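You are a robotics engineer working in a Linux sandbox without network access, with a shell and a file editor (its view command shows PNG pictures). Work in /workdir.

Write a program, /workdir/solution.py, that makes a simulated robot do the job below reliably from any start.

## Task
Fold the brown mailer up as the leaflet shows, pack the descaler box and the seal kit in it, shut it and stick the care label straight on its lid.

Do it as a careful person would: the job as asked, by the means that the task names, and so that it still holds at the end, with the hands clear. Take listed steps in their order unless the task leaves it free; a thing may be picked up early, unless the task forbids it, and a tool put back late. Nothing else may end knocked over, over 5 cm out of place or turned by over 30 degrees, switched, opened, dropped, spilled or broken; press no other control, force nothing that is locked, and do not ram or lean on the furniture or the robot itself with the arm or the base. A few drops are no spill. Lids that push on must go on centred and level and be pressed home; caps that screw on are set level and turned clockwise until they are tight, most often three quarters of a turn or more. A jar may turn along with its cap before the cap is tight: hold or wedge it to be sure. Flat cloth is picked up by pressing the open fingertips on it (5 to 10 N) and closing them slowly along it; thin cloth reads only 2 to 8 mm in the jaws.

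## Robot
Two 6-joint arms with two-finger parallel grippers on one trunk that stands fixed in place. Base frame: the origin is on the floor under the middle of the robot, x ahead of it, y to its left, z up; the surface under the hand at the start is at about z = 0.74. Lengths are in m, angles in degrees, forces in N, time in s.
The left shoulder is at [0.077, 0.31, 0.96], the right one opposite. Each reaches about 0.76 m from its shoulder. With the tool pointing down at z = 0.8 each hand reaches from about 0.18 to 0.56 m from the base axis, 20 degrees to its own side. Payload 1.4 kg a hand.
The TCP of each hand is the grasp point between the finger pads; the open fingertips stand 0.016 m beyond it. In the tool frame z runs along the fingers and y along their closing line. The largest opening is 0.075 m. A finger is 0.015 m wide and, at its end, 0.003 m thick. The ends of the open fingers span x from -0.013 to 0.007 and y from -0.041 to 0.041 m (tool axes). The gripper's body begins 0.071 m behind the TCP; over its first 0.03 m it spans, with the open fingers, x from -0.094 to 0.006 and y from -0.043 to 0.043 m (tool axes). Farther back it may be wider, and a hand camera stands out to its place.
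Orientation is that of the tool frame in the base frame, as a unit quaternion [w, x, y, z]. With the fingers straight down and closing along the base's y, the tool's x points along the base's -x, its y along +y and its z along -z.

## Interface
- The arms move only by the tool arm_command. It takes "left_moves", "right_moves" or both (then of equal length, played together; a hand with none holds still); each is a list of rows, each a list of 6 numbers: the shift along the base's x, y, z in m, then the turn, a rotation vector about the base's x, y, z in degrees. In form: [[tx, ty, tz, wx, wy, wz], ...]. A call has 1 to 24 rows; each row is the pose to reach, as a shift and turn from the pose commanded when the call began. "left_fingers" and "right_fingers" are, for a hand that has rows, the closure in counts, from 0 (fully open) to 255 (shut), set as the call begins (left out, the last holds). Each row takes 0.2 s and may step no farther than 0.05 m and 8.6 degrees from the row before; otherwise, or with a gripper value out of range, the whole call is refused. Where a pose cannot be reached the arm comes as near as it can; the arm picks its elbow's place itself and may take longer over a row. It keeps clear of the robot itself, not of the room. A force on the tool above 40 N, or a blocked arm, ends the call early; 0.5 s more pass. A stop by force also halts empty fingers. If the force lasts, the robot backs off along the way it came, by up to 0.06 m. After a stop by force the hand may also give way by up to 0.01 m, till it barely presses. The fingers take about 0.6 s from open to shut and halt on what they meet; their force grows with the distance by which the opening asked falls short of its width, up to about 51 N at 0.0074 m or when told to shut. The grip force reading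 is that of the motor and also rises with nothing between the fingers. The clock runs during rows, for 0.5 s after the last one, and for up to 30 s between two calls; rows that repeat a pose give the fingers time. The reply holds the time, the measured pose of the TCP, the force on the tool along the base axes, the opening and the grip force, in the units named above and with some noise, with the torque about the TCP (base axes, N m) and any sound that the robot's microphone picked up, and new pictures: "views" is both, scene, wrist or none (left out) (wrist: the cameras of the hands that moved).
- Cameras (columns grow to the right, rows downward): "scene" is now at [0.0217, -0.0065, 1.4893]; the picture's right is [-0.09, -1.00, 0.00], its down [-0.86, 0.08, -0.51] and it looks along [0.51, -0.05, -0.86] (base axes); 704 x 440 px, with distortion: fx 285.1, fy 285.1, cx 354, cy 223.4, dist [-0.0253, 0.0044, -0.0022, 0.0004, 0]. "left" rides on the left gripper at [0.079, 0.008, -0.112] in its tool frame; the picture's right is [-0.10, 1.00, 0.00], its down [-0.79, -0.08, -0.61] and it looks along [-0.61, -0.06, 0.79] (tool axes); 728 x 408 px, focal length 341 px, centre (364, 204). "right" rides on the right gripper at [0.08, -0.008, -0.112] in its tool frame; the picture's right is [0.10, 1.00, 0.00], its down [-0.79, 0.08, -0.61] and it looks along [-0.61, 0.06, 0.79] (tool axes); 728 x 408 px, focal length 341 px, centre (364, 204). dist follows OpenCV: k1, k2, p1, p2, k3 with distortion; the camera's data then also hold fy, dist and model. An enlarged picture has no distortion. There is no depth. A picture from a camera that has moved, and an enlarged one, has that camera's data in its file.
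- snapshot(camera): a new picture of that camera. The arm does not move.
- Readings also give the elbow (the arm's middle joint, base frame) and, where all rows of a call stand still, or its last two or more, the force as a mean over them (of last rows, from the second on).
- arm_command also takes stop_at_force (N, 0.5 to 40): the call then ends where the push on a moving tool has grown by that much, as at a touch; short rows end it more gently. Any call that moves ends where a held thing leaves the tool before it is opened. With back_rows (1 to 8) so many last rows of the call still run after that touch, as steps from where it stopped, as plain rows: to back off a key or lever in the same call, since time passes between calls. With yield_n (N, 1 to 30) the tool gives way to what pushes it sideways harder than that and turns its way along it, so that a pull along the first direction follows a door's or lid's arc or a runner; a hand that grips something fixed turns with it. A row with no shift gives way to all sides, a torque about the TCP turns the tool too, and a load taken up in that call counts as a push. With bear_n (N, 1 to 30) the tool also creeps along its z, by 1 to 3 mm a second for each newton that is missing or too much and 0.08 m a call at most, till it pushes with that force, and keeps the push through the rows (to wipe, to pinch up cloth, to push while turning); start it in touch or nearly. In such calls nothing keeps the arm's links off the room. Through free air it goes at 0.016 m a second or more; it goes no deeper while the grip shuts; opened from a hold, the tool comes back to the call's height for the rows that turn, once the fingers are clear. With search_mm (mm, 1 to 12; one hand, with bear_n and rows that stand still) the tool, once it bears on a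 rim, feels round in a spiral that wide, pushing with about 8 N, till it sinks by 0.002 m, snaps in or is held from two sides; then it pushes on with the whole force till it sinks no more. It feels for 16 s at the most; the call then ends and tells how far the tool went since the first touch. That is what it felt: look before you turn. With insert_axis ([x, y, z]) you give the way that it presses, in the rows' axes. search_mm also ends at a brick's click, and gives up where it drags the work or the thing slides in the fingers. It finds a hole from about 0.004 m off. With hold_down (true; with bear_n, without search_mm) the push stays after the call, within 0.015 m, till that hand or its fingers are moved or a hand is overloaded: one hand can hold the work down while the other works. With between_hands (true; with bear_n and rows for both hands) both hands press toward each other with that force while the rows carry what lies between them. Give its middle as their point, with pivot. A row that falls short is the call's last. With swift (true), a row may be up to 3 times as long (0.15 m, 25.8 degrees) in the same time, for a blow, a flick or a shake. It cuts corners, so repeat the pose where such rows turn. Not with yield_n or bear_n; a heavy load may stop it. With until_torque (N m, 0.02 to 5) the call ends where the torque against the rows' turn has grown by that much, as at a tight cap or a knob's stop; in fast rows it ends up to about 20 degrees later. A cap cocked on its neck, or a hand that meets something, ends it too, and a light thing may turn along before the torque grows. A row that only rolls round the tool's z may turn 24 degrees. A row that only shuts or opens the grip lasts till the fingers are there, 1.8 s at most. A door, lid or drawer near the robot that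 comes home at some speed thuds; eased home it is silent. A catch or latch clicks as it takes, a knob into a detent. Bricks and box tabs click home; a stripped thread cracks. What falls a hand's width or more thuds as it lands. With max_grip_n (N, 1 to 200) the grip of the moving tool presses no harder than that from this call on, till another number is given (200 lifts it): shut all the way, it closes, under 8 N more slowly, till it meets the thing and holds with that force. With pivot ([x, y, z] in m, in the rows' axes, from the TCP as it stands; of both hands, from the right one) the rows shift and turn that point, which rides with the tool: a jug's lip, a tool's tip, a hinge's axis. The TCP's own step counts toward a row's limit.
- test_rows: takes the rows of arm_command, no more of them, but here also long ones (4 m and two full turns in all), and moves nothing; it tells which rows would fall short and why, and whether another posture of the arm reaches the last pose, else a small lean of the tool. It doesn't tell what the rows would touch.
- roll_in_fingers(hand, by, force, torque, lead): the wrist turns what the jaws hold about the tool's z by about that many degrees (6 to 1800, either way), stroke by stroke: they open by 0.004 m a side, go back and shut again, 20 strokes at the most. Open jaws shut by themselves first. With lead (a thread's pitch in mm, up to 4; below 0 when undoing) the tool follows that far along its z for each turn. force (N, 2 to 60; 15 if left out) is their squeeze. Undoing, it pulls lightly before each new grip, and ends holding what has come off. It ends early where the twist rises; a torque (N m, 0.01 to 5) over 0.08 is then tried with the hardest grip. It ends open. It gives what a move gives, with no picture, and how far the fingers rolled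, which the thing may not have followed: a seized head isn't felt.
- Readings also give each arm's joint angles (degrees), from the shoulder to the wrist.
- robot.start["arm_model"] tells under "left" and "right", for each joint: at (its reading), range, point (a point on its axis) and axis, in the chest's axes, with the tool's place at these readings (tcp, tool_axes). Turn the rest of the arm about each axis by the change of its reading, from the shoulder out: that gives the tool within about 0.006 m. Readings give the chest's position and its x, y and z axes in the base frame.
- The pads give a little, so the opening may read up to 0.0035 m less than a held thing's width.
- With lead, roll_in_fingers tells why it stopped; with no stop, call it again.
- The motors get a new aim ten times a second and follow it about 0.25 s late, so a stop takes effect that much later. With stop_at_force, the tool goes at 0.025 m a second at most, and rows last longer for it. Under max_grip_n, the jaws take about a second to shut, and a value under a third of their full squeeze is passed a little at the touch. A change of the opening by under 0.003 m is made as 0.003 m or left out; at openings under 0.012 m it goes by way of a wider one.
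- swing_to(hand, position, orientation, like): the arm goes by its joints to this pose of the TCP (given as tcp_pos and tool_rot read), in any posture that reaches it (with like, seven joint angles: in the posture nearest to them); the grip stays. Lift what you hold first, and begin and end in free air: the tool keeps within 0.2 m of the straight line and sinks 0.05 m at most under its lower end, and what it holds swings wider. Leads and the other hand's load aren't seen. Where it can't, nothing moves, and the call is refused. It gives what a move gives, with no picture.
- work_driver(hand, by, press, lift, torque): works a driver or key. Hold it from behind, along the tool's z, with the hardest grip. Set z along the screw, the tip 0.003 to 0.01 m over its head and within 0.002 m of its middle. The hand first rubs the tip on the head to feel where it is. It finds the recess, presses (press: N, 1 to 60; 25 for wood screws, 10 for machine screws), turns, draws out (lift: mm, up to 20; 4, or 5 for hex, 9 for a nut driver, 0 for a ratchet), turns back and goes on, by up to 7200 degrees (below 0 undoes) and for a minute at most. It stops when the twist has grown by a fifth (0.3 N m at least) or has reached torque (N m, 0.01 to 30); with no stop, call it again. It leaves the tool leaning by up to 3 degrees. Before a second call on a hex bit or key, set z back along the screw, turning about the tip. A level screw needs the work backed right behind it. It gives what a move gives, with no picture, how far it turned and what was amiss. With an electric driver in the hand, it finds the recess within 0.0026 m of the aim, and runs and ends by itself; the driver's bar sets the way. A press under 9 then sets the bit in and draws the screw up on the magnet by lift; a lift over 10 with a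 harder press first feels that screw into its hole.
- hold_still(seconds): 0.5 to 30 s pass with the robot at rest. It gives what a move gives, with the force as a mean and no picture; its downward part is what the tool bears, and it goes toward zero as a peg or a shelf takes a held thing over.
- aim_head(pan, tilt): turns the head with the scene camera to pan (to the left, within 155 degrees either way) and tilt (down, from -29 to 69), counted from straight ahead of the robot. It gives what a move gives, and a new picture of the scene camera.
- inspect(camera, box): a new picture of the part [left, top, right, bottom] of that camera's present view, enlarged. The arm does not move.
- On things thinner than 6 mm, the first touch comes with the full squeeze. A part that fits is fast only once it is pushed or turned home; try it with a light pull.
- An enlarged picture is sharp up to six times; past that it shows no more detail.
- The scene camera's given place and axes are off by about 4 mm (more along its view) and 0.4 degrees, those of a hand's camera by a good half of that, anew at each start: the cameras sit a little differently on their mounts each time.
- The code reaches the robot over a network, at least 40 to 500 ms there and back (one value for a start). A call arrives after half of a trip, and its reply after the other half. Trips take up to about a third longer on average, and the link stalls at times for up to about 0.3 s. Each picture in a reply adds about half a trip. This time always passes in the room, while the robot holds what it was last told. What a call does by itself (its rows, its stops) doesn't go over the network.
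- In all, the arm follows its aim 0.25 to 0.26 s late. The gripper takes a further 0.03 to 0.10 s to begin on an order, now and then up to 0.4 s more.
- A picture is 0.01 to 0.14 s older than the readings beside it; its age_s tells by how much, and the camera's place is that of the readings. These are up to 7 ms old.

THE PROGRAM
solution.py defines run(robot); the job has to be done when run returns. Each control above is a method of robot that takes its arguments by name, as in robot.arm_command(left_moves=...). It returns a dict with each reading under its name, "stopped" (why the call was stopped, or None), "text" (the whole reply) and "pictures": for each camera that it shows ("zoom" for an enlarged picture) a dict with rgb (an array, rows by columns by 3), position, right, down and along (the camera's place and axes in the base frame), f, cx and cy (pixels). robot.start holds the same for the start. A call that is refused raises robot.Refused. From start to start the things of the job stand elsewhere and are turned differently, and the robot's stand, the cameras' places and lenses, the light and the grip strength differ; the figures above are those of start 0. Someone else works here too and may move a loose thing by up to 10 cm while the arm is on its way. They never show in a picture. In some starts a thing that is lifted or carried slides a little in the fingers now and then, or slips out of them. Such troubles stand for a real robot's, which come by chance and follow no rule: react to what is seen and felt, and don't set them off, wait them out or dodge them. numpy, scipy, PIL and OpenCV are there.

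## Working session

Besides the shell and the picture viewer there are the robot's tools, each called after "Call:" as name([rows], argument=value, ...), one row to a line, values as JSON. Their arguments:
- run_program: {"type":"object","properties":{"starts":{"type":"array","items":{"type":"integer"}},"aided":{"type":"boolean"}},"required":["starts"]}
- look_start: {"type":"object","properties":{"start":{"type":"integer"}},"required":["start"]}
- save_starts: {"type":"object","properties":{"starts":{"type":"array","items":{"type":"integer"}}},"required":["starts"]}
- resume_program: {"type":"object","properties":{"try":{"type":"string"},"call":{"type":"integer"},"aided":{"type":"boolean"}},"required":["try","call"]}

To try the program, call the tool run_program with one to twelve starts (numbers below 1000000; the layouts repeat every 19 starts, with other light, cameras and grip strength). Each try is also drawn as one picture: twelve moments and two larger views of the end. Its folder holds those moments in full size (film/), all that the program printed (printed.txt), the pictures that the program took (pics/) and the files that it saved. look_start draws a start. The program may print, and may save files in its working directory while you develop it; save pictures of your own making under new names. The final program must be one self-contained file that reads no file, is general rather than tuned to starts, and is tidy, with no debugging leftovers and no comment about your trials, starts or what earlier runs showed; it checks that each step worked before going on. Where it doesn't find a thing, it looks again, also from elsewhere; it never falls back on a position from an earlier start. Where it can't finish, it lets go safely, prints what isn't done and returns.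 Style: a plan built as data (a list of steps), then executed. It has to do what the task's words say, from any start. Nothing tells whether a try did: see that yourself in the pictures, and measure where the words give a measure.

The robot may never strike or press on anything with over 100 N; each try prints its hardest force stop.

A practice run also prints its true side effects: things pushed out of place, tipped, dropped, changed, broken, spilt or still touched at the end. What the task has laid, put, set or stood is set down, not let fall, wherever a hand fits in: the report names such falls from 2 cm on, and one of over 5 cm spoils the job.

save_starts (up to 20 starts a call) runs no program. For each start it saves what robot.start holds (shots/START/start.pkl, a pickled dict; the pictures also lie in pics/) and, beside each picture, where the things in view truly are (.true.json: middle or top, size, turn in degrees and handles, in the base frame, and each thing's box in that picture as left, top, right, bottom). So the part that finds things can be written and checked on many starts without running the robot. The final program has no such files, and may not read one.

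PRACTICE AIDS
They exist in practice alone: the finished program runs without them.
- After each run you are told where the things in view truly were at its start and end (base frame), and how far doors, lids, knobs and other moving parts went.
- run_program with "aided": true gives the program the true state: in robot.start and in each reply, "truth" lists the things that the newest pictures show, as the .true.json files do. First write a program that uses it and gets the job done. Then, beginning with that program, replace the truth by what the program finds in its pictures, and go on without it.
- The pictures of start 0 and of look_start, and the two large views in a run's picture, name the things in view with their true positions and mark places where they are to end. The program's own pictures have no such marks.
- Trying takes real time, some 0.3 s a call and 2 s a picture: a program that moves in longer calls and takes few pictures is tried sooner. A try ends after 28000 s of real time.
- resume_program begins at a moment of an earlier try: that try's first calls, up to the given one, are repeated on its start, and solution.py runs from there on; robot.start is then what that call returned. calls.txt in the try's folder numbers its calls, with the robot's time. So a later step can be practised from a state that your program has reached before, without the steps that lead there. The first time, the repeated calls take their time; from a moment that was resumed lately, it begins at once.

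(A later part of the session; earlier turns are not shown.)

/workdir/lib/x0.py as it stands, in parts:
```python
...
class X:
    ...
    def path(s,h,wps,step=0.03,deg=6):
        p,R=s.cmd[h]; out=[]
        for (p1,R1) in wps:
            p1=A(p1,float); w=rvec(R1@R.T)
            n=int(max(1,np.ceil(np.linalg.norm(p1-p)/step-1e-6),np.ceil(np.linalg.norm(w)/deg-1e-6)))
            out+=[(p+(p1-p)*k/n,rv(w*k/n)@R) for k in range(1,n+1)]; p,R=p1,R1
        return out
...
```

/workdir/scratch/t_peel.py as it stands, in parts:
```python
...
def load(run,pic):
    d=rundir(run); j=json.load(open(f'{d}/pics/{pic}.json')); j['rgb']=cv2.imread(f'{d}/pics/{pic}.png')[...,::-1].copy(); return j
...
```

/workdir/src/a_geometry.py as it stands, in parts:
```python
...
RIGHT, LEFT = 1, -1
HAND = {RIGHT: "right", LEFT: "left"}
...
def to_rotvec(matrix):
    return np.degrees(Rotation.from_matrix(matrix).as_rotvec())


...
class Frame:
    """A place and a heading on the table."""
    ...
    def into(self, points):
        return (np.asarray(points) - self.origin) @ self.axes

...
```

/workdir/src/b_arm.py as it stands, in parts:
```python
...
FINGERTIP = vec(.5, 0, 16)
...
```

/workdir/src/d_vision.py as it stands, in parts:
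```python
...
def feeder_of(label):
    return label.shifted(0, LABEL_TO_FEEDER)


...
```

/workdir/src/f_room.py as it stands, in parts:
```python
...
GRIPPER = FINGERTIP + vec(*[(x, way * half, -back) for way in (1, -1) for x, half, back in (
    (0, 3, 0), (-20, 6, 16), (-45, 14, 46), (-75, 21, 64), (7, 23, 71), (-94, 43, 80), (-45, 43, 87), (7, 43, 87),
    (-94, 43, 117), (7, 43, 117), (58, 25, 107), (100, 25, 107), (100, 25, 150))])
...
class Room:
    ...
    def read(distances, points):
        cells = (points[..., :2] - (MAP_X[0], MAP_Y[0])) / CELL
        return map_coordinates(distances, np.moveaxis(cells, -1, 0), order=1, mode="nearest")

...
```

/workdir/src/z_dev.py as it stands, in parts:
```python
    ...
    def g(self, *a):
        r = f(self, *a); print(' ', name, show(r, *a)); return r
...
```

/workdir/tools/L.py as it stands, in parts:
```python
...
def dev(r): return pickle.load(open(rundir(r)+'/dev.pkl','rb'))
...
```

```bash
cd /workdir && cat > scratch/t_raw.py <<'EOF'
exec(open('/workdir/tools/L.py').read())
D=dev(sys.argv[1]); a,b=int(sys.argv[2]),int(sys.argv[3]); h=sys.argv[4]
for n,step,name,k,r,meas,goal in D['log']:
    if a<=n<=b and name=='arm_command':
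        rows=np.array(k.get(h+'_moves',[[0]*6]))
        print(n,len(rows),(rows[-1]*(1000,1000,1000,1,1,1)).round(1),'tcp',np.array(r[h+'_tcp_pos'])*1000,'F',r[h+'_wrist_force'],'q',r[h+'_joint angles'],r.get('stopped'), r.get('text','')[:0])
EOF
python3 scratch/t_raw.py 135.733 159 172 right; cat src/b_arm.py
```

```text
160 1 [0 0 0 0 0 0] tcp [ 288.5 -144.3  770.9] F [-1.1, -1.2, 1.5] q [26.2, 23.4, 0.0, 129.7, 22.4, 86.1, 38.8] None 
161 1 [0 0 0 0 0 0] tcp [ 289.7 -146.5  763.8] F [-4.8, 0.9, 13.1] q [26.7, 24.8, 0.0, 129.6, 21.4, 88.0, 39.7] None 
162 1 [0 0 0 0 0 0] tcp [ 296.6 -124.2  762.1] F [-1.0, -2.6, 3.2] q [28.0, 26.6, 0.0, 127.6, 19.5, 84.8, 41.6] None 
163 1 [0 0 0 0 0 0] tcp [ 296.  -131.8  761.7] F [-2.4, 1.7, 8.5] q [26.8, 25.8, 0.0, 129.2, 18.4, 84.6, 39.9] None 
164 1 [0 0 0 0 0 0] tcp [ 295.6 -126.8  761.5] F [0.0, -4.0, 3.2] q [27.9, 26.7, 0.0, 127.6, 20.0, 85.1, 40.7] None 
165 1 [0 0 0 0 0 0] tcp [ 299.5 -111.   787.6] F [-1.3, -0.2, -1.1] q [29.1, 22.8, 0.0, 125.7, 23.7, 83.4, 42.4] None 
166 1 [0 0 0 0 0 0] tcp [ 289.8 -141.   758. ] F [-2.3, 2.3, 7.4] q [26.8, 26.0, 0.0, 129.7, 19.6, 86.5, 39.4] None 
167 1 [0 0 0 0 0 0] tcp [ 290.1 -132.6  758.5] F [-1.2, -3.9, 2.9] q [27.6, 27.1, 0.0, 128.1, 20.7, 85.5, 40.6] None 
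168 1 [0 0 0 0 0 0] tcp [ 300.4 -104.4  804. ] F [-0.2, 0.4, -0.6] q [30.9, 21.6, 0.0, 122.1, 29.6, 85.2, 43.9] None 
169 1 [0 0 0 0 0 0] tcp [ 288.8 -141.6  765.3] F [0.7, 4.0, -0.3] q [26.5, 24.8, 0.0, 129.4, 21.3, 85.9, 39.2] None 
170 1 [0 0 0 0 0 0] tcp [ 290.9 -144.2  836. ] F [-0.1, 0.9, -1.0] q [25.8, 13.5, 0.0, 124.2, 37.7, 85.9, 38.6] None 
171 1 [0 0 0 0 0 0] tcp [ 280.9 -169.4  870.5] F [1.9, 1.1, -0.1] q [12.7, -0.9, 0.0, 135.2, 32.8, 68.9, 27.2] None 
# ---------------------------------------------------------------- the arms

SHOULDER_OFFSET, UPPER_ARM, FOREARM, WRIST = 20, 264, vec(245, 0, 60), 74
ELBOW_STRAIGHT = -np.degrees(np.arctan2(FOREARM[0], FOREARM[2]))
TOOL_AT_ZERO = np.column_stack([-Z, Y, X])
WRIST_TO_TCP = vec(43.9, 0, 166.4)
FINGERTIP = vec(.5, 0, 16)
BLADE = vec(*[(x, way * half, -back) for x, back, half in ((6.5, 0, 1.7), (-5.5, 0, 1.7), (7, 8, 3.1), (-12.8, 8, 3.1))
              for way in (1, -1)])
PRESSED_CARD = 1
LINK_MASSES = vec(1.47, .98, .47, .4, .6)
JOINT_STIFFNESS = vec(80, 80, 80, 20, 10, 10) * 1000
JOINT_FRICTION = vec(.14, .4, .24, .33, .22, .18)
# An arm's errors: joint offsets, the shoulder's shift and turn, the camera's, and four joints' sag.
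USUAL_ERRORS = np.r_[np.zeros(18), .05, .08, .35, .3]
ERROR_SPREAD = vec(.7, .7, .7, 2, 2, 2.5, 8, 8, 5, .6, .6, .6, 2, 2, 2, .22, .22, .22, .06, .08, .35, .3)
# Balls that roughly fill a hand: their middles in the tool's frame, and their radii.
HAND_BALLS = vec((-4, 0, 2, 15), (-20, 0, -30, 30), *((x, y, -82, 36) for x in (-18, -70) for y in (-22, 22)),
                 (-44, 0, -125, 42), (-44, 0, -166, 45), (20, 0, -135, 14), (48, 0, -128, 14), (80, 0, -118, 22))
Sighting = namedtuple("Sighting", "joints mount_place mount_axes place axes weight")


class Arm:
    """Kinematics of one arm, as its motors read it and as its hand camera shows it to be."""

    def __init__(self, side, start):
        model = start["arm_model"][HAND[side]]
        chest = np.array(start["chest position"]) * 1000 - TABLE_TOP
        self.base = chest + np.array(model["point"][0]) * (1000, 1000, 0)
        ranges = np.delete(np.array(model["range"]), 2, 0) - vec(0, 0, 90, 0, 90, 0)[:, None]
        self.low, self.high = np.sort(ranges * vec(side, 1, 1, 1, side, side)[:, None]).T
        self.low[2] = max(self.low[2], ELBOW_STRAIGHT + 5)
        self.errors = USUAL_ERRORS
        self.sightings = self.touches = ()

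    def chain(self, joints):
        """Points on the six joint axes with the TCP after them, the axes, and the tool's orientation."""
        yaw, shoulder, elbow, pitch, swing, roll = np.moveaxis(joints, -1, 0)
        plane = turn(Z, yaw)
        wrist = plane @ turn(Y, shoulder + elbow + pitch)
        tool = wrist @ turn(Z, -swing) @ turn(X, roll) @ TOOL_AT_ZERO
        links = [np.broadcast_to(self.base, tool.shape[:-1]), plane @ X * SHOULDER_OFFSET,
                 plane @ turn(Y, shoulder) @ Z * UPPER_ARM, plane @ turn(Y, shoulder + elbow) @ FOREARM,
                 wrist @ X * WRIST, np.zeros(tool.shape[:-1]), tool @ WRIST_TO_TCP]
        axes = [plane @ Z, plane @ Y, plane @ Y, plane @ Y, -wrist @ Z, tool @ Z]
        return np.cumsum(links, 0), np.array(axes), tool

    def forward(self, joints):
        points, _, tool = self.chain(joints)
        return points[-1], tool

    def inverse(self, tcp, tool):
        """Joint angles for poses of the TCP; nan where they are out of reach."""
        wrist = tcp - tool @ WRIST_TO_TCP - self.base
        yaw = heading(wrist)
        rest = turn(Z, -yaw) @ tool @ TOOL_AT_ZERO.T
        swing = np.arcsin(np.clip(-rest[..., 1, 0], -1, 1))
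        slope = np.arctan2(-rest[..., 2, 0], rest[..., 0, 0])
        roll = np.arctan2(-rest[..., 1, 2], rest[..., 1, 1])
        out = np.hypot(wrist[..., 0], wrist[..., 1]) - SHOULDER_OFFSET - WRIST * np.cos(slope)
        up = wrist[..., 2] + WRIST * np.sin(slope)
        forearm = np.linalg.norm(FOREARM)
        cosine = (out ** 2 + up ** 2 - UPPER_ARM ** 2 - forearm ** 2) / (2 * UPPER_ARM * forearm)
        bend = np.arccos(np.where(np.abs(cosine) < 1, cosine, np.nan))
        shoulder = np.arctan2(out, up) - np.arctan2(forearm * np.sin(bend), UPPER_ARM + forearm * cosine)
        elbow = bend + np.radians(ELBOW_STRAIGHT)
        return np.stack([yaw, *np.degrees([shoulder, elbow, wrap(slope - shoulder - elbow, 2 * np.pi), swing, roll])], -1)

    def margin(self, joints):
        """Roughly how far the hand can go on before a joint is at its limit or the arm is stretched out."""
        to_limit = 3 * np.minimum(joints - self.low, self.high - joints).min(-1)
        to_stretch = (UPPER_ARM + np.linalg.norm(FOREARM)) / 8 * np.radians(joints[..., 2] - ELBOW_STRAIGHT) ** 2
        return np.nan_to_num(np.minimum(to_limit, to_stretch), nan=-270)

    def give(self, joints, force, point):
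        """How far the soft joints give when they push with this force at this point of the tool."""
        points, axes, tool = self.chain(joints)
        lever = points[-1] + apply(tool, point) - points[:6]
        return np.degrees(np.moveaxis((np.cross(lever, force) * axes).sum(-1), 0, -1) / JOINT_STIFFNESS)

    def slack(self, joints, errors):
        """How far each joint truly stands from its reading."""
        points, axes, tool = self.chain(joints)
        middles = [*(points[1:4] + points[2:5]) / 2, points[5], points[5] + tool @ Z * 85]
        slack = errors[:6] + 0 * joints
        for joint in (1, 2, 3, 4):
            moment = sum(np.cross(middle - points[joint], -.00981 * mass * Z)
                         for middle, mass in zip(middles[joint - 1:], LINK_MASSES[joint - 1:]))
            slack[..., joint] += errors[17 + joint] * (moment * axes[joint]).sum(-1)
        return slack

    def true_pose(self, joints, errors=None):
        errors = self.errors if errors is None else errors
        tcp, tool = self.forward(joints + self.slack(joints, errors))
        askew = from_rotvec(errors[9:12])
        return self.base + errors[6:9] + (tcp - self.base) @ askew.T, askew @ tool

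    def joints_for(self, tcp, tool):
        """The joint readings at which the TCP truly is at these poses."""
        askew = from_rotvec(self.errors[9:12])
        joints = self.inverse(self.base + (tcp - self.base - self.errors[6:9]) @ askew, askew.T @ tool)
        return joints - self.slack(joints - self.errors[:6], self.errors)

    def balls(self, joints):
        """Middles and radii of balls that roughly fill the forearm and the hand."""
        tcp, tool = self.true_pose(joints)
        points, axes, _ = self.chain(joints)
        links = [*np.linspace(*points[2:4], 7), points[4], points[4] - 50 * axes[4]]
        return [(at, 50) for at in links] + [(tcp + tool @ ball[:3], ball[3]) for ball in HAND_BALLS]

    def camera_pose(self, joints, mount_place, mount_axes, errors):
        tcp, tool = self.true_pose(joints, errors)
        return tcp + apply(tool, mount_place + errors[12:15]), tool @ from_rotvec(errors[15:18]) @ mount_axes

    def mount(self, view, joints):
        tcp, tool = self.forward(joints)
        return (view.place - tcp) @ tool, tool.T @ view.axes

    def true_view(self, view, joints):
        place, axes = self.camera_pose(joints, *self.mount(view, joints), self.errors)
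        return view._replace(place=place, axes=axes)

    def sight(self, view, joints, faces):
        """Measures the camera's true pose by its picture of the flat blank, and learns from it."""
        believed = self.true_view(view, joints)
        fit = fit_rim(lit_warmth(view), .06, lambda change: (believed.moved(change), faces), np.zeros(6),
                      vec(20, 20, 20, 4, 4, 4), (40, 25, 12, 6, 4, 3) if len(self.sightings) < 3 else (15, 8, 4, 3))
        if fit.matches < 130:
            return False
        measured = believed.moved(fit.values)
        # The arm also stands a little off in ways that no model catches, about its TCP.
        about_tcp = np.eye(6)
        about_tcp[:3, 3:] = -np.cross(np.eye(3), np.radians(self.true_pose(joints)[0] - measured.place)).T
        doubt = np.linalg.inv(fit.information) + about_tcp * vec(.5, .5, .4, .12, .12, .12) ** 2 @ about_tcp.T
        self.sightings += (Sighting(joints, *self.mount(view, joints), measured.place, measured.axes,
                                    np.linalg.inv(np.linalg.cholesky(doubt))),)
        self.learn()
        return True

    def touch(self, joints):
        """Learns from the closed fingers resting on the flat blank."""
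        self.touches += (joints,)
        self.learn()

    def learn(self):
        """Fits the arm's errors to the camera poses that were measured and to the touches."""
        seen = Sighting(*map(np.array, zip(*self.sightings)))

        def misfit(errors):
            place, axes = self.camera_pose(seen.joints, seen.mount_place, seen.mount_axes, errors)
            off = np.hstack([place - seen.place, to_rotvec(axes @ seen.axes.transpose(0, 2, 1))])
            heights = vec(*((tcp + (FINGERTIP + BLADE) @ tool.T)[:, 2].min() for tcp, tool in
                            (self.true_pose(joints, errors) for joints in self.touches)))
            return np.r_[(errors - USUAL_ERRORS) / ERROR_SPREAD, apply(seen.weight, off).ravel(), (heights - PRESSED_CARD) / .4]

        self.errors = least_squares(misfit, self.errors, loss="soft_l1", f_scale=2, max_nfev=15).x
```

```bash
cd /workdir && cat src/c_motion.py
```

```text
# ---------------------------------------------------------------- motion

# A waypoint puts a point of the fingertips (touch, from their middle) at a place and pushes with a force.
# Waypoints are written for the right hand, and mirrored for the left. A plain number is a straight rise.
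Way = namedtuple("Way", "at tool force touch", defaults=((0, 0, 0), (0, 0)))
Move = namedtuple("Move", "ways jaws step wait grip", defaults=(None, 25, 0, None))
Rows = namedtuple("Rows", "tcp tool force point")
POINTING_DOWN = np.diag([-1., 1, -1])
OPEN, FULL_PUSH = 75, 8


def aim(yaw=0, tilt=0, lean=0):
    """The tool pointing down, its camera yawed from the front to its own side, its top tilted outward
    and leant toward the lid."""
    return turn(Y, tilt) @ turn(X, -lean) @ turn(Z, 90 + yaw) @ POINTING_DOWN


def move(side, ways, jaws=None, **options):
    return Move({side: ways}, jaws, **options)


def for_hand(way, side):
    """A waypoint's place, tool, force and point of the tool, for one of the hands."""
    mirror = vec(side, 1, 1)
    return (mirror * way.at, mirror[:, None] * way.tool * (1, side, 1), mirror * way.force,
            FINGERTIP + (way.touch[0], side * way.touch[1], 0))


def interpolate(state, ways, side, step, swivel=6):
    """Rows that lead from a state (TCP, tool, force) through the waypoints."""
    tcp, tool, force = state
    rows = []
    for way in ways:
        if isinstance(way, Way):
            at, to_tool, to_force, point = for_hand(way, side)
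        else:
            point = FINGERTIP
            at, to_tool, to_force = (tcp + tool @ point) * (1, 1, 0) + way * Z, tool, np.zeros(3)
        start, swing = tcp + tool @ point, to_rotvec(to_tool @ tool.T)
        spans = (np.linalg.norm(at - start) / step, np.linalg.norm(swing) / swivel, np.linalg.norm(to_force - force) / 2.5)
        count = max(1, int(np.ceil(max(spans) - 1e-6)))
        share = np.arange(1, count + 1)[:, None] / count
        tools = from_rotvec(share * swing) @ tool
        rows.append((start + share * (at - start) - tools @ point, tools, force + share * (to_force - force),
                     np.tile(point, (count, 1))))
        tcp, tool, force = (values[-1] for values in rows[-1][:3])
    return Rows(*map(np.concatenate, zip(*rows)))


def in_steps(start, poses):
    """The poses, with others put between wherever a step is longer than the robot takes."""
    steps = []
    for tcp, tool in poses:
        shift, swing = tcp - start[0], to_rotvec(tool @ start[1].T)
        count = int(max(np.linalg.norm(shift) / 49, np.linalg.norm(swing) / 8.5)) + 1
        steps += [(start[0] + shift * k / count, from_rotvec(swing * k / count) @ start[1]) for k in range(1, count + 1)]
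        start = tcp, tool
    return steps


class Rig:
    """Drives both arms to true poses, allowing for their errors, friction and softness."""

    def __init__(self, robot):
        self.robot, self.reply = robot, robot.start
        self.arms = {side: Arm(side, robot.start) for side in HAND}
        self.commanded = {side: self.reading(side) for side in HAND}
        self.joints = {side: self.read_joints(side) for side in HAND}
        self.drift = {side: np.zeros(6) for side in HAND}
        self.force = {side: np.zeros(3) for side in HAND}
        self.misses = {side: [np.zeros(6)] * 3 for side in HAND}
        self.clicks, self.rows_per_call = 0, 24

    def call(self, name, **arguments):
        try:
            reply = getattr(self.robot, name)(**arguments)
        except self.robot.Refused as refusal:
            raise Trouble(f"{name} was refused: {refusal}")
        if "left_tcp_pos" in reply:
            self.reply = reply
        self.clicks += len(re.findall(r"heard:.*click", reply.get("text", "")))
        return reply

    def reading(self, side):
        w, x, y, z = self.reply[f"{HAND[side]}_tool_rot"]
        return np.array(self.reply[f"{HAND[side]}_tcp_pos"]) * 1000 - TABLE_TOP, Rotation.from_quat([x, y, z, w]).as_matrix()

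    def read_joints(self, side):
        return self.arms[side].inverse(*self.reading(side))

    def opening(self, side):
        return self.reply[f"{HAND[side]}_grip_width"] * 1000

    def state(self, side, frame):
        """Where the hand was last sent, in a frame."""
        tcp, tool = self.arms[side].true_pose(self.joints[side])
        return frame.into(tcp), frame.axes.T @ tool, self.force[side] @ frame.axes

    def hand_view(self, side):
        picture = self.call("snapshot", camera=HAND[side])["pictures"][HAND[side]]
        return View.of(picture)

    def height_over_aim(self, side):
        """How far the hand has stayed above where it was last sent."""
        arm = self.arms[side]
        return (arm.true_pose(self.read_joints(side))[0] - arm.true_pose(self.joints[side])[0])[2]

    def joints_at(self, side, rows, frame):
        joints = self.arms[side].joints_for(frame.out(rows.tcp), frame.axes @ rows.tool)
        if self.arms[side].margin(joints).min() < 0:
            raise OutOfReach(f"the {HAND[side]} hand cannot reach that far")
        return joints

    def play(self, moves, frame):
        states = {side: self.state(side, frame) for side in HAND}

        def track(side, each):
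            rows = interpolate(states[side], each.ways[side], side, each.step)
            states[side] = rows.tcp[-1], rows.tool[-1], rows.force[-1]
            return self.joints_at(side, rows, frame), rows.force @ frame.axes.T, rows.point

        for each, tracks in [(each, {side: track(side, each) for side in each.ways}) for each in moves]:
            options = {} if each.grip is None else {"max_grip_n": each.grip}
            if each.jaws is not None:
                options.update({f"{HAND[side]}_fingers": round(255 * (1 - each.jaws / OPEN)) for side in tracks})
            self.send({side: self.commands(side, *track) for side, track in tracks.items()}, each.wait, options)
            for side in tracks:
                self.note_miss(side)

    def go_and_play(self, moves, frame):
        for side, ways in moves[0].ways.items():
            self.travel(side, ways[0], frame)
        self.play(moves, frame)

    def commands(self, side, joints, forces, points):
        """Poses to command so that the soft joints come to these angles and push with these forces."""
        arm, leads = self.arms[side], []
        for row in joints:
            self.drift[side] = np.clip(self.drift[side] + (row - self.joints[side]) / .15, -1, 1)
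            self.joints[side] = row
            leads.append(self.drift[side] * JOINT_FRICTION)
        aims = joints + leads - self.usual_miss(side)
        pushes = arm.give(joints, forces, points)

        def poses(share):
            return list(zip(*arm.forward(np.clip(aims + share * pushes, arm.low + .3, arm.high - .3))))

        # A hard push aims far beyond the hand, and has to be eased where it would aim into the robot's trunk.
        hardest, share = np.linalg.norm(forces, axis=1).argmax(), 1
        push = np.linalg.norm(forces[hardest])
        while push > FULL_PUSH and share * push > 2 and self.falls_short(side, poses(1.05 * share)[hardest]):
            share -= 2 / push
        self.force[side] = share * forces[-1]
        return poses(share)

    def rows(self, side, poses):
        tcp0, tool0 = self.commanded[side]
        return {f"{HAND[side]}_moves": [[*map(float, (tcp - tcp0) / 1000), *map(float, to_rotvec(tool @ tool0.T))] for tcp, tool in poses]}

    def falls_short(self, side, pose):
        return "would fall short" in self.call("test_rows", **self.rows(side, [pose]))["text"]

    def usual_miss(self, side):
        return np.mean(self.misses[side][-40:], 0)

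    def note_miss(self, side):
        """Learns by how much the joints come to rest beside their aim in free air."""
        tcp, tool, force = self.state(side, AHEAD)
        miss = self.read_joints(side) - self.joints[side]
        if (tcp + tool @ FINGERTIP)[2] > 70 and not force.any() and np.abs(miss).max() < 2.5:
            self.misses[side].append(self.usual_miss(side) + np.clip(miss, -.7, .7))

    def send(self, tracks, wait=0, options=None, patience=3):
        tracks = {side: in_steps(self.commanded[side], poses) for side, poses in tracks.items()}
        count = max(map(len, tracks.values())) + wait
        tracks = {side: poses + poses[-1:] * (count - len(poses)) for side, poses in tracks.items()}
        done = 0
        while done < count:
            arguments, before = dict(options or {}), dict(self.commanded)
            chunks = {side: poses[done:done + self.rows_per_call] for side, poses in tracks.items()}
            for side, poses in chunks.items():
                arguments.update(self.rows(side, poses))
            try:
                reply = self.call("arm_command", **arguments)
            except Trouble as trouble:
                if "broke" in str(trouble):
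                    self.rows_per_call = 8
                self.call("hold_still", seconds=.5)
                self.start_from_readings()
                raise
            self.commanded.update({side: poses[-1] for side, poses in chunks.items()})
            stopped = reply["stopped"] or ""
            at_rest = [side for side in HAND if all(np.linalg.norm(tcp - before[side][0]) < 15 for tcp, _ in tracks.get(side, []))]
            if patience and ("held thing" in stopped or any(f"{HAND[side]} hand" in stopped for side in at_rest)):
                # Card that leaves the jaws or jolts a hand at rest stops both where they stand, so both are sent on afresh.
                done += int(re.search(r"row (\d+)", stopped)[1])
                self.command_readings()
                self.send({side: [tracks[side][done - 1] if side in tracks else before[side]] for side in HAND}, 2, options, patience - 1)
            elif stopped or re.search(r"short|out of reach|would meet", reply["text"]):
                self.start_from_readings()
                raise Trouble(stopped or "a hand fell short of its path")
            else:
                done += self.rows_per_call

    def command_readings(self):
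        """A call that ends early leaves it open where the robot aims, so each hand is sent to where it stands."""
        for side, hand in HAND.items():
            self.commanded[side] = self.reading(side)
            with suppress(Trouble):
                self.call("swing_to", hand=hand, position=self.reply[f"{hand}_tcp_pos"], orientation=self.reply[f"{hand}_tool_rot"],
                          like=self.reply[f"{hand}_joint angles"])

    def start_from_readings(self):
        self.command_readings()
        for side in HAND:
            self.joints[side], self.drift[side], self.force[side] = self.read_joints(side), np.zeros(6), np.zeros(3)

    def travel(self, side, way, frame):
        """Goes by the joints to a far pose, no lower than the lower end."""
        arm = self.arms[side]
        rows = interpolate(self.state(side, frame), [way], side, 1000, 360)
        start, end = self.joints[side], self.joints_at(side, rows, frame)[-1]
        joints = np.linspace(start, end, int(np.abs(end - start).max() / 4) + 3)
        tcp, tool = arm.forward(joints)
        for lift in (1, .75, .5, .25, 0):
            raised = arm.inverse(tcp + lift * np.outer(np.maximum(tcp[[0, -1], 2].min() - tcp[:, 2], 0), Z), tool)
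            if arm.margin(raised).min() >= 0:
                joints = raised
                break
        self.send({side: self.commands(side, joints[1:], np.zeros((len(joints) - 1, 3)), FINGERTIP)})
        self.note_miss(side)
```

```bash
cd /workdir && cat > scratch/t_trunk.py <<'EOF'
exec(open('/workdir/tools/L.py').read())
# for all dev runs: calls where a hand's camera corner is nearest to the trunk; true camera corner, tracking error
rows=[]
for d in sorted(glob.glob('/workdir/runs/1[23]*_start*')):
    if not os.path.exists(d+'/dev.pkl'): continue
    s=int(d.split('start')[1])
    try: D=pickle.load(open(d+'/dev.pkl','rb'))
    except Exception as e: continue
    for n,step,name,k,r,meas,goal in D['log']:
        if name!='arm_command' or 'pry up the' not in step or 'side' not in step: continue
        side=RIGHT if 'right' in step else LEFT
        tcp,tool=meas[side]; g=goal[side]; body=tcp+GRIPPER@tool.T; gb=g[0]+GRIPPER@g[1].T
        tip=(g[0]+g[1]@FINGERTIP)[2]
        if tip<2.6 and HAND[side]+'_moves' in k:
            rows.append((d[-14:],s%19,side,n,gb[11],gb[24],(tcp-g[0])[2],r[HAND[side]+'_wrist_force'][2]))
import collections
G=collections.defaultdict(list)
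for r in rows: G[r[:3]].append(r)
for key,rs in sorted(G.items(),key=lambda kv:min(min(r[4][0],r[5][0]) for r in kv[1]))[:26]:
    print(key,rs[0][4].round(),rs[0][5].round(),' '.join(f'{r[6]:.0f}' for r in rs[:14]))
EOF
python3 scratch/t_trunk.py
```

```text
(no output)
```

```bash
cd /workdir && sed -i "s/ and HAND\[side\]+'_moves' in k//" scratch/t_trunk.py && python3 scratch/t_trunk.py; ls runs/135_start733 runs/135_start733/film | head -30
```

```text
('s/122_start448', 11, 1) [176. -76. 110.] [ 162. -124.  108.] 2 3 3 2 2 4 2 2
('s/135_start676', 11, 1) [188. -64. 110.] [ 178. -112.  108.] 2 3 2 3 2 3
('s/133_start676', 11, 1) [189. -87. 110.] [ 179. -136.  108.] 2 3 2 2 2 3
('s/133_start638', 11, 1) [ 194. -112.  110.] [ 184. -161.  108.] 1 2 2 2 2 2 2 2 2 2 2 3
('s/133_start600', 11, 1) [195. -97. 110.] [ 184. -146.  108.] 2 2 2 2 1 2
('s/133_start657', 11, 1) [ 199. -107.  110.] [ 189. -156.  108.] 2 2 2 2 2 2 2 2 2 2 2 3
('s/135_start733', 11, 1) [ 200. -115.  110.] [ 190. -164.  108.] 8 5 5 5 2 2 7 9 4 5 2 3 6 9
('s/133_start695', 11, 1) [201. -88. 110.] [ 190. -137.  108.] 2 2 2 2 1 2
('s/122_start413', 14, 1) [ 228. -266.  110.] [ 222. -315.  108.] 1 4 0 0
('s/130_start609', 1, 1) [ 228. -122.  110.] [ 222. -171.  108.] 1 1 1 2 1 1
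('s/135_start704', 1, 1) [ 229. -131.  110.] [ 222. -181.  108.] 1 1 0 1 0 1
('s/122_start419', 1, 1) [ 230. -129.  110.] [ 223. -179.  108.] 1 5 1 1
('s/130_start606', 17, 1) [ 232. -121.  110.] [ 225. -171.  108.] 1 1 0 1 0 1
('s/122_start437', 0, 1) [ 229. -205.  110.] [ 225. -255.  108.] 0 5 0 1
('s/122_start416', 17, 1) [ 233. -116.  110.] [ 226. -166.  108.] 1 5 1 1 1 4 1 1
('s/130_start608', 0, 1) [ 228. -204.  110.] [ 226. -254.  108.] 0 1 0 1 0 0
('s/122_start422', 4, 1) [ 233. -196.  110.] [ 227. -246.  108.] 1 4 0 0
('s/130_start603', 14, 1) [ 234. -254.  110.] [ 228. -304.  108.] 1 1 1 1 1 1
('s/122_start415', 16, 1) [ 236. -210.  110.] [ 230. -259.  108.] 1 4 1 0
('s/130_start602', 13, 1) [ 236. -225.  110.] [ 231. -275.  108.] 1 1 1 1 1 1
('s/135_start703', 0, 1) [ 235. -202.  110.] [ 232. -251.  108.] 0 1 0 0 -0 0
('s/130_start605', 16, 1) [ 239. -206.  110.] [ 233. -256.  108.] -0 1 0 0 -0 1
('s/135_start721', 18, 1) [ 244. -201.  110.] [ 241. -251.  108.] 1 1 1 2 1 2
('s/135_start720', 17, 1) [ 244. -144.  110.] [ 241. -194.  108.] 1 1 0 1 0 1
('s/130_start608', 0, -1) [245. 146. 108.] [243.  96. 110.] 1 2 1 1 0 2
('s/130_start607', 18, 1) [ 247. -200.  110.] [ 244. -250.  108.] 0 1 0 1 0 1
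runs/135_start733:
calls.txt
dev.pkl
end_583.pkl
film
film.png
pics
printed.txt
s00_5.pkl
s01_10.pkl
s02_42.pkl
s03_63.pkl
s04_84.pkl
s05_133.pkl
s06_135.pkl
s07_152.pkl
s08_237.pkl
s09_251.pkl
s10_264.pkl
s11_284.pkl
s12_297.pkl
s13_306.pkl
s14_320.pkl
s15_334.pkl
s16_344.pkl
s17_351.pkl
s18_367.pkl
s19_374.pkl
s20_379.pkl
s21_403.pkl
```

```bash
cd /workdir && ls runs/135_start733/pics | sed -n 1,200p | tr '\n' ' ' | cut -c1-900; echo; sed -n '160,163p' runs/135_start733/calls.txt | cut -c1-600; ls runs/135_start733/film; cat scratch/t_m.py
```

```text
000_left.json 000_left.png 000_right.json 000_right.png 000_scene.json 000_scene.png 004_scene.json 004_scene.png 005_zoom.json 005_zoom.png 006_zoom.json 006_zoom.png 007_zoom.json 007_zoom.png 010_zoom.json 010_zoom.png 011_zoom.json 011_zoom.png 015_right.json 015_right.png 018_right.json 018_right.png 021_right.json 021_right.png 023_right.json 023_right.png 033_zoom.json 033_zoom.png 036_left.json 036_left.png 040_left.json 040_left.png 044_left.json 044_left.png 047_left.json 047_left.png 057_zoom.json 057_zoom.png 058_zoom.json 058_zoom.png 059_zoom.json 059_zoom.png 079_zoom.json 079_zoom.png 080_zoom.json 080_zoom.png 082_zoom.json 082_zoom.png 083_zoom.json 083_zoom.png 093_zoom.json 093_zoom.png 104_zoom.json 104_zoom.png 108_zoom.json 108_zoom.png 109_zoom.json 109_zoom.png 112_right.json 112_right.png 114_right.json 114_right.png 117_right.json 117_right.png 119_right.json 1

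160 366.7 s arm_command
161 368.5 s arm_command
162 372.5 s arm_command
163 375.2 s arm_command
00_0s.png
01_42s.png
02_81s.png
03_137s.png
04_220s.png
05_316s.png
06_497s.png
07_650s.png
08_803s.png
09_996s.png
10_1163s.png
11_1372s.png
import sys,glob,cv2,numpy as np
ims=[]
for a in sys.argv[1:]:
    run,ns=a.split(':'); n,s=run.split('.')
    for k in ns.split(','):
        f=glob.glob(f'/workdir/runs/{n}_start{s}/pics/{int(k):03d}_*.png')[0]; im=cv2.imread(f); h,w=im.shape[:2]; sc=min(520/w,330/h); im=cv2.resize(im,None,fx=sc,fy=sc,interpolation=cv2.INTER_AREA)
        c=np.zeros((330,520,3),np.uint8); c[:im.shape[0],:im.shape[1]]=im[:330,:520]; cv2.putText(c,f'{s}:{k}',(4,18),0,.6,(0,0,255),2); ims.append(c)
while len(ims)%3: ims.append(ims[0]*0)
cv2.imwrite('/workdir/scratch/v1.png',np.vstack([np.hstack(ims[i:i+3]) for i in range(0,len(ims),3)]))
```

```bash
cd /workdir && python3 -c "
import cv2,numpy as np
a=[cv2.imread(f'runs/135_start733/film/{n}.png') for n in ('05_316s','06_497s')]; print(a[0].shape)
cv2.imwrite('scratch/v1.png',np.hstack([cv2.resize(i,None,fx=700/i.shape[1],fy=700/i.shape[1],interpolation=cv2.INTER_AREA) for i in a]))"; awk '$2>490 && $2<502' runs/135_start733/calls.txt
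```

```text
(400, 640, 3)
206 496.6 s arm_command
207 499.6 s arm_command
208 499.6 s test_rows
```

View /workdir/scratch/v1.png

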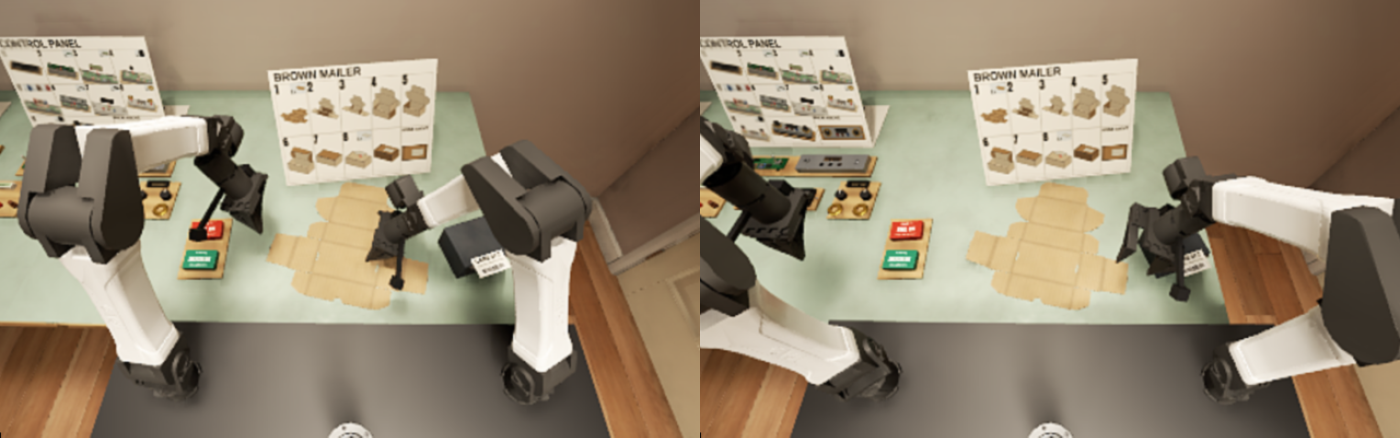

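```bash
cd /workdir && cat > scratch/t_w.py <<'EOF'
exec(open('/workdir/tools/L.py').read())
for run,ns in (('135.733',(161,163,166,174,176,179,187,189,192,213,215,218,226,228,231)),):
    D=dev(run)
    for n,step,name,k,r,meas,goal in D['log']:
        if n in ns:
            F=np.array(r['right_wrist_force']); M=np.array(r['right_torque'])*1000; p=np.cross(F,M)/(F@F)
            t=meas[1][1]; e=meas[1][0]-goal[1][0]
            print(n,'F',F,'M',M,'closest pt tool',p@t,'dir',F@t/np.linalg.norm(F),'e',e,'rot',to_rotvec(t@goal[1][1].T),'cam',meas[1][0]+GRIPPER[24]@t.T)
    print(r['chest position'],r['chest axes'])
EOF
python3 scratch/t_w.py; python3 - <<'EOF'
import pickle,glob
exec(open('/workdir/tools/L.py').read())
for run in ('135.733','135.676','133.676','122.448','133.657'):
    D=dev(run); r=[l for l in D['log'] if l[2]=='arm_command'][20][4]; print(run,r['chest position'])
EOF
```

```text
161 F [-4.8  0.9 13.1] M [-1070. -1030.  -180.] closest pt tool [-83.4 -59.  -30.3] dir [ 0.3  0.  -0.9] e [ 0.3 -5.4  7.9] rot [-1.8 -0.5 -0.3] cam [ 189.4 -165.6  114.7]
163 F [-2.4  1.7  8.5] M [-290.   90.  -30.] closest pt tool [  3.1 -32.3  -6.5] dir [ 0.3  0.2 -0.9] e [6.4 9.3 5.1] rot [ 2.1 -1.1 -0.3] cam [ 194.6 -157.   110.2]
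166 F [-2.3  2.3  7.4] M [-600. -500.  -30.] closest pt tool [-68.9 -54.1 -40.9] dir [ 0.3  0.3 -0.9] e [0.5 0.1 1.9] rot [-0.3 -0.3  0.1] cam [ 189.9 -163.3  108.9]
174 F [-2.8  1.6 12.6] M [-1120. -1000.  -170.] closest pt tool [-90.4 -68.3 -25.6] dir [ 0.2  0.1 -1. ] e [ 0.4 -7.2  6.7] rot [-2.9 -0.7 -0.4] cam [ 189.2 -165.5  113.3]
176 F [-3.   1.5  9. ] M [-310.   50. -120.] closest pt tool [ -0.7 -34.4  -6.1] dir [ 0.3  0.2 -0.9] e [4.  6.2 4.3] rot [ 1.4 -0.6 -0.2] cam [ 192.8 -158.9  110.5]
179 F [0.  0.  5.8] M [-280.   30.   20.] closest pt tool [ -5.  -48.2  -2.4] dir [-0.  0. -1.] e [-0.5  0.2  2.1] rot [-0.2 -0.   0.2] cam [ 189.3 -163.3  109.6]
187 F [-6.5 -0.5 13.2] M [-1110. -1110.  -120.] closest pt tool [-82.  -54.9 -29.8] dir [ 0.4 -0.1 -0.9] e [-1.  -5.6  6. ] rot [-2.6 -0.5 -0.2] cam [ 188.  -164.6  113. ]
189 F [-1.9  1.5  7.4] M [-170.   50.    0.] closest pt tool [  1.4 -21.2  -4.7] dir [ 0.3  0.2 -0.9] e [5.5 8.  5.3] rot [ 2.3 -0.8 -0.4] cam [ 194.  -158.1  111. ]
192 F [-1.3  1.7  6.3] M [-510. -400.  -20.] closest pt tool [-70.2 -58.3 -34.1] dir [ 0.2  0.3 -0.9] e [ 0.2 -0.   2.5] rot [-0.2 -0.1  0.2] cam [ 189.8 -163.4  109.9]
213 F [-2.6  1.3 12.2] M [-970. -840. -150.] closest pt tool [-79.4 -61.7 -22. ] dir [ 0.2  0.1 -1. ] e [ 0.  -5.6  7.8] rot [-1.9 -0.5 -0.3] cam [ 188.9 -165.4  114.6]
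215 F [1.1 1.1 9.4] M [-310.  130.   50.] closest pt tool [  5.5 -34.1  -8.2] dir [-0.1  0.2 -1. ] e [4.8 7.7 4.7] rot [ 1.7 -0.8 -0.3] cam [ 193.2 -157.7  110.6]
218 F [1.1 2.7 6.6] M [-470.  -40.   80.] closest pt tool [-21.9 -56.7 -26.5] dir [-0.1  0.4 -0.9] e [-0.9  0.1  1.9] rot [-0.   0.2 -0.1] cam [ 189.1 -163.1  109.8]
226 F [-2.9 -0.3 10.8] M [-720. -550.  -40.] closest pt tool [-60.3 -51.1 -10.3] dir [ 0.2 -0.1 -1. ] e [-0.  -4.9  6.6] rot [-2.4 -0.9 -0.4] cam [ 188.  -163.8  112.6]
228 F [0.6 1.5 7.4] M [-380.   30.   40.] closest pt tool [ -7.9 -48.1 -13.4] dir [-0.   0.3 -1. ] e [3.7 3.8 4. ] rot [ 0.7 -0.7 -0.2] cam [ 192.3 -160.1  110.2]
231 F [-3.5  1.2  7.6] M [-680. -610.  -50.] closest pt tool [-78.2 -58.1 -43.8] dir [ 0.4  0.1 -0.9] e [-0.8 -0.6  2.2] rot [-0.4 -0.1  0.3] cam [ 188.6 -163.8  109.6]
[0.0001, 0.0, 0.9599] [[1.0, 0.0, 0.0], [0.0, 1.0, 0.0], [0.0, 0.0, 1.0]]
135.733 [0.0001, 0.0, 0.9599]
135.676 [-0.0001, -0.0002, 0.9601]
133.676 [-0.0001, -0.0002, 0.9601]
122.448 [-0.0, 0.0001, 0.96]
133.657 [-0.0, -0.0001, 0.9598]
```

```bash
cd /workdir && cat > scratch/t_w2.py <<'EOF'
exec(open('/workdir/tools/L.py').read())
for run in sys.argv[1:]:
    D=dev(run); T=D['rooms'][-1]['truth']; T0=D['rooms'][0]['truth']
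    if run==sys.argv[1]: print({k:v for k,v in T0.items() if 'feeder' in k or 'label' in k})
    fd=[v for k,v in T0.items() if 'feeder' in k][0]; F=Frame(*np.array(fd['centre'][:2])*1000,fd['yaw']); lab=D['rooms'][0]['label']
    best=None
    for n,step,name,k,r,meas,goal in D['log']:
        if name=='arm_command' and 'right side flap' in step:
            g=goal[1]
            if (g[0]+g[1]@FINGERTIP)[2]<2.6:
                b=g[0]+GRIPPER@g[1].T; q=F.into(b[18]); best=(n,b[18],q,b[5]); break
    print(run,F.pose,best,'label',lab, feeder_of(Frame(*lab)).pose)
EOF
python3 scratch/t_w2.py 135.733 135.676 133.657 133.638 122.448 133.600 133.695
```

```text
{'care label': {'name': 'care label', 'centre': [0.308, -0.315, 0.815], 'size': [0.08, 0.046, 0.0], 'yaw': -71.0, 'tilt': 0, 'foot_top_z': [0.815, 0.816]}, 'label feeder': {'name': 'label feeder', 'centre': [0.365, -0.296, 0.777], 'size': [0.12, 0.118, 0.075], 'yaw': -71.0, 'tilt': 0, 'foot_top_z': [0.74, 0.815]}}
135.733 [ 365. -296.  -71.] (161, array([ 376.1, -220.5,   79.6]), array([-67.8,  35.1,  79.6]), array([ 394.2, -136.5,   84.1])) label [ 301.3 -312.2  -71.5] [ 358.2 -293.2  -71.5]
135.676 [ 365. -296.  -71.] (173, array([ 363.5, -170.2,   79.6]), array([-119.4,   39.5,   79.6]), array([381.9, -86.4,  84.1])) label [ 302.8 -318.6  -70.8] [ 359.5 -298.9  -70.8]
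133.657 [ 365. -296.  -71.] (160, array([ 376.3, -210.1,   79.6]), array([-77.5,  38.6,  79.6]), array([ 393.1, -125.9,   84.1])) label [ 300.8 -308.9  -71.3] [ 357.6 -289.7  -71.3]
133.638 [ 365. -296.  -71.] (161, array([ 370.9, -216.4,   79.6]), array([-73.4,  31.5,  79.6]), array([ 388.3, -132.3,   84.1])) label [ 303.1 -318.2  -71.3] [ 360.  -298.9  -71.3]
122.448 [ 365. -296.  -71.] (161, array([ 343.2, -195.7,   79.6]), array([-101.9,   12.1,   79.6]), array([ 367.8, -113.4,   84.1])) label [ 304.9 -318.5  -71.4] [ 361.7 -299.4  -71.4]
133.600 [ 365. -296.  -71.] (162, array([ 369.9, -204.3,   79.6]), array([-85.1,  34.5,  79.6]), array([ 388.7, -120.5,   84.1])) label [ 313.  -321.   -70.9] [ 369.8 -301.4  -70.9]
133.695 [ 365. -296.  -71.] (162, array([ 376.5, -193.4,   79.6]), array([-93.2,  44.3,  79.6]), array([ 394.4, -109.4,   84.1])) label [ 313.8 -309.1  -70.7] [ 370.4 -289.3  -70.7]
```

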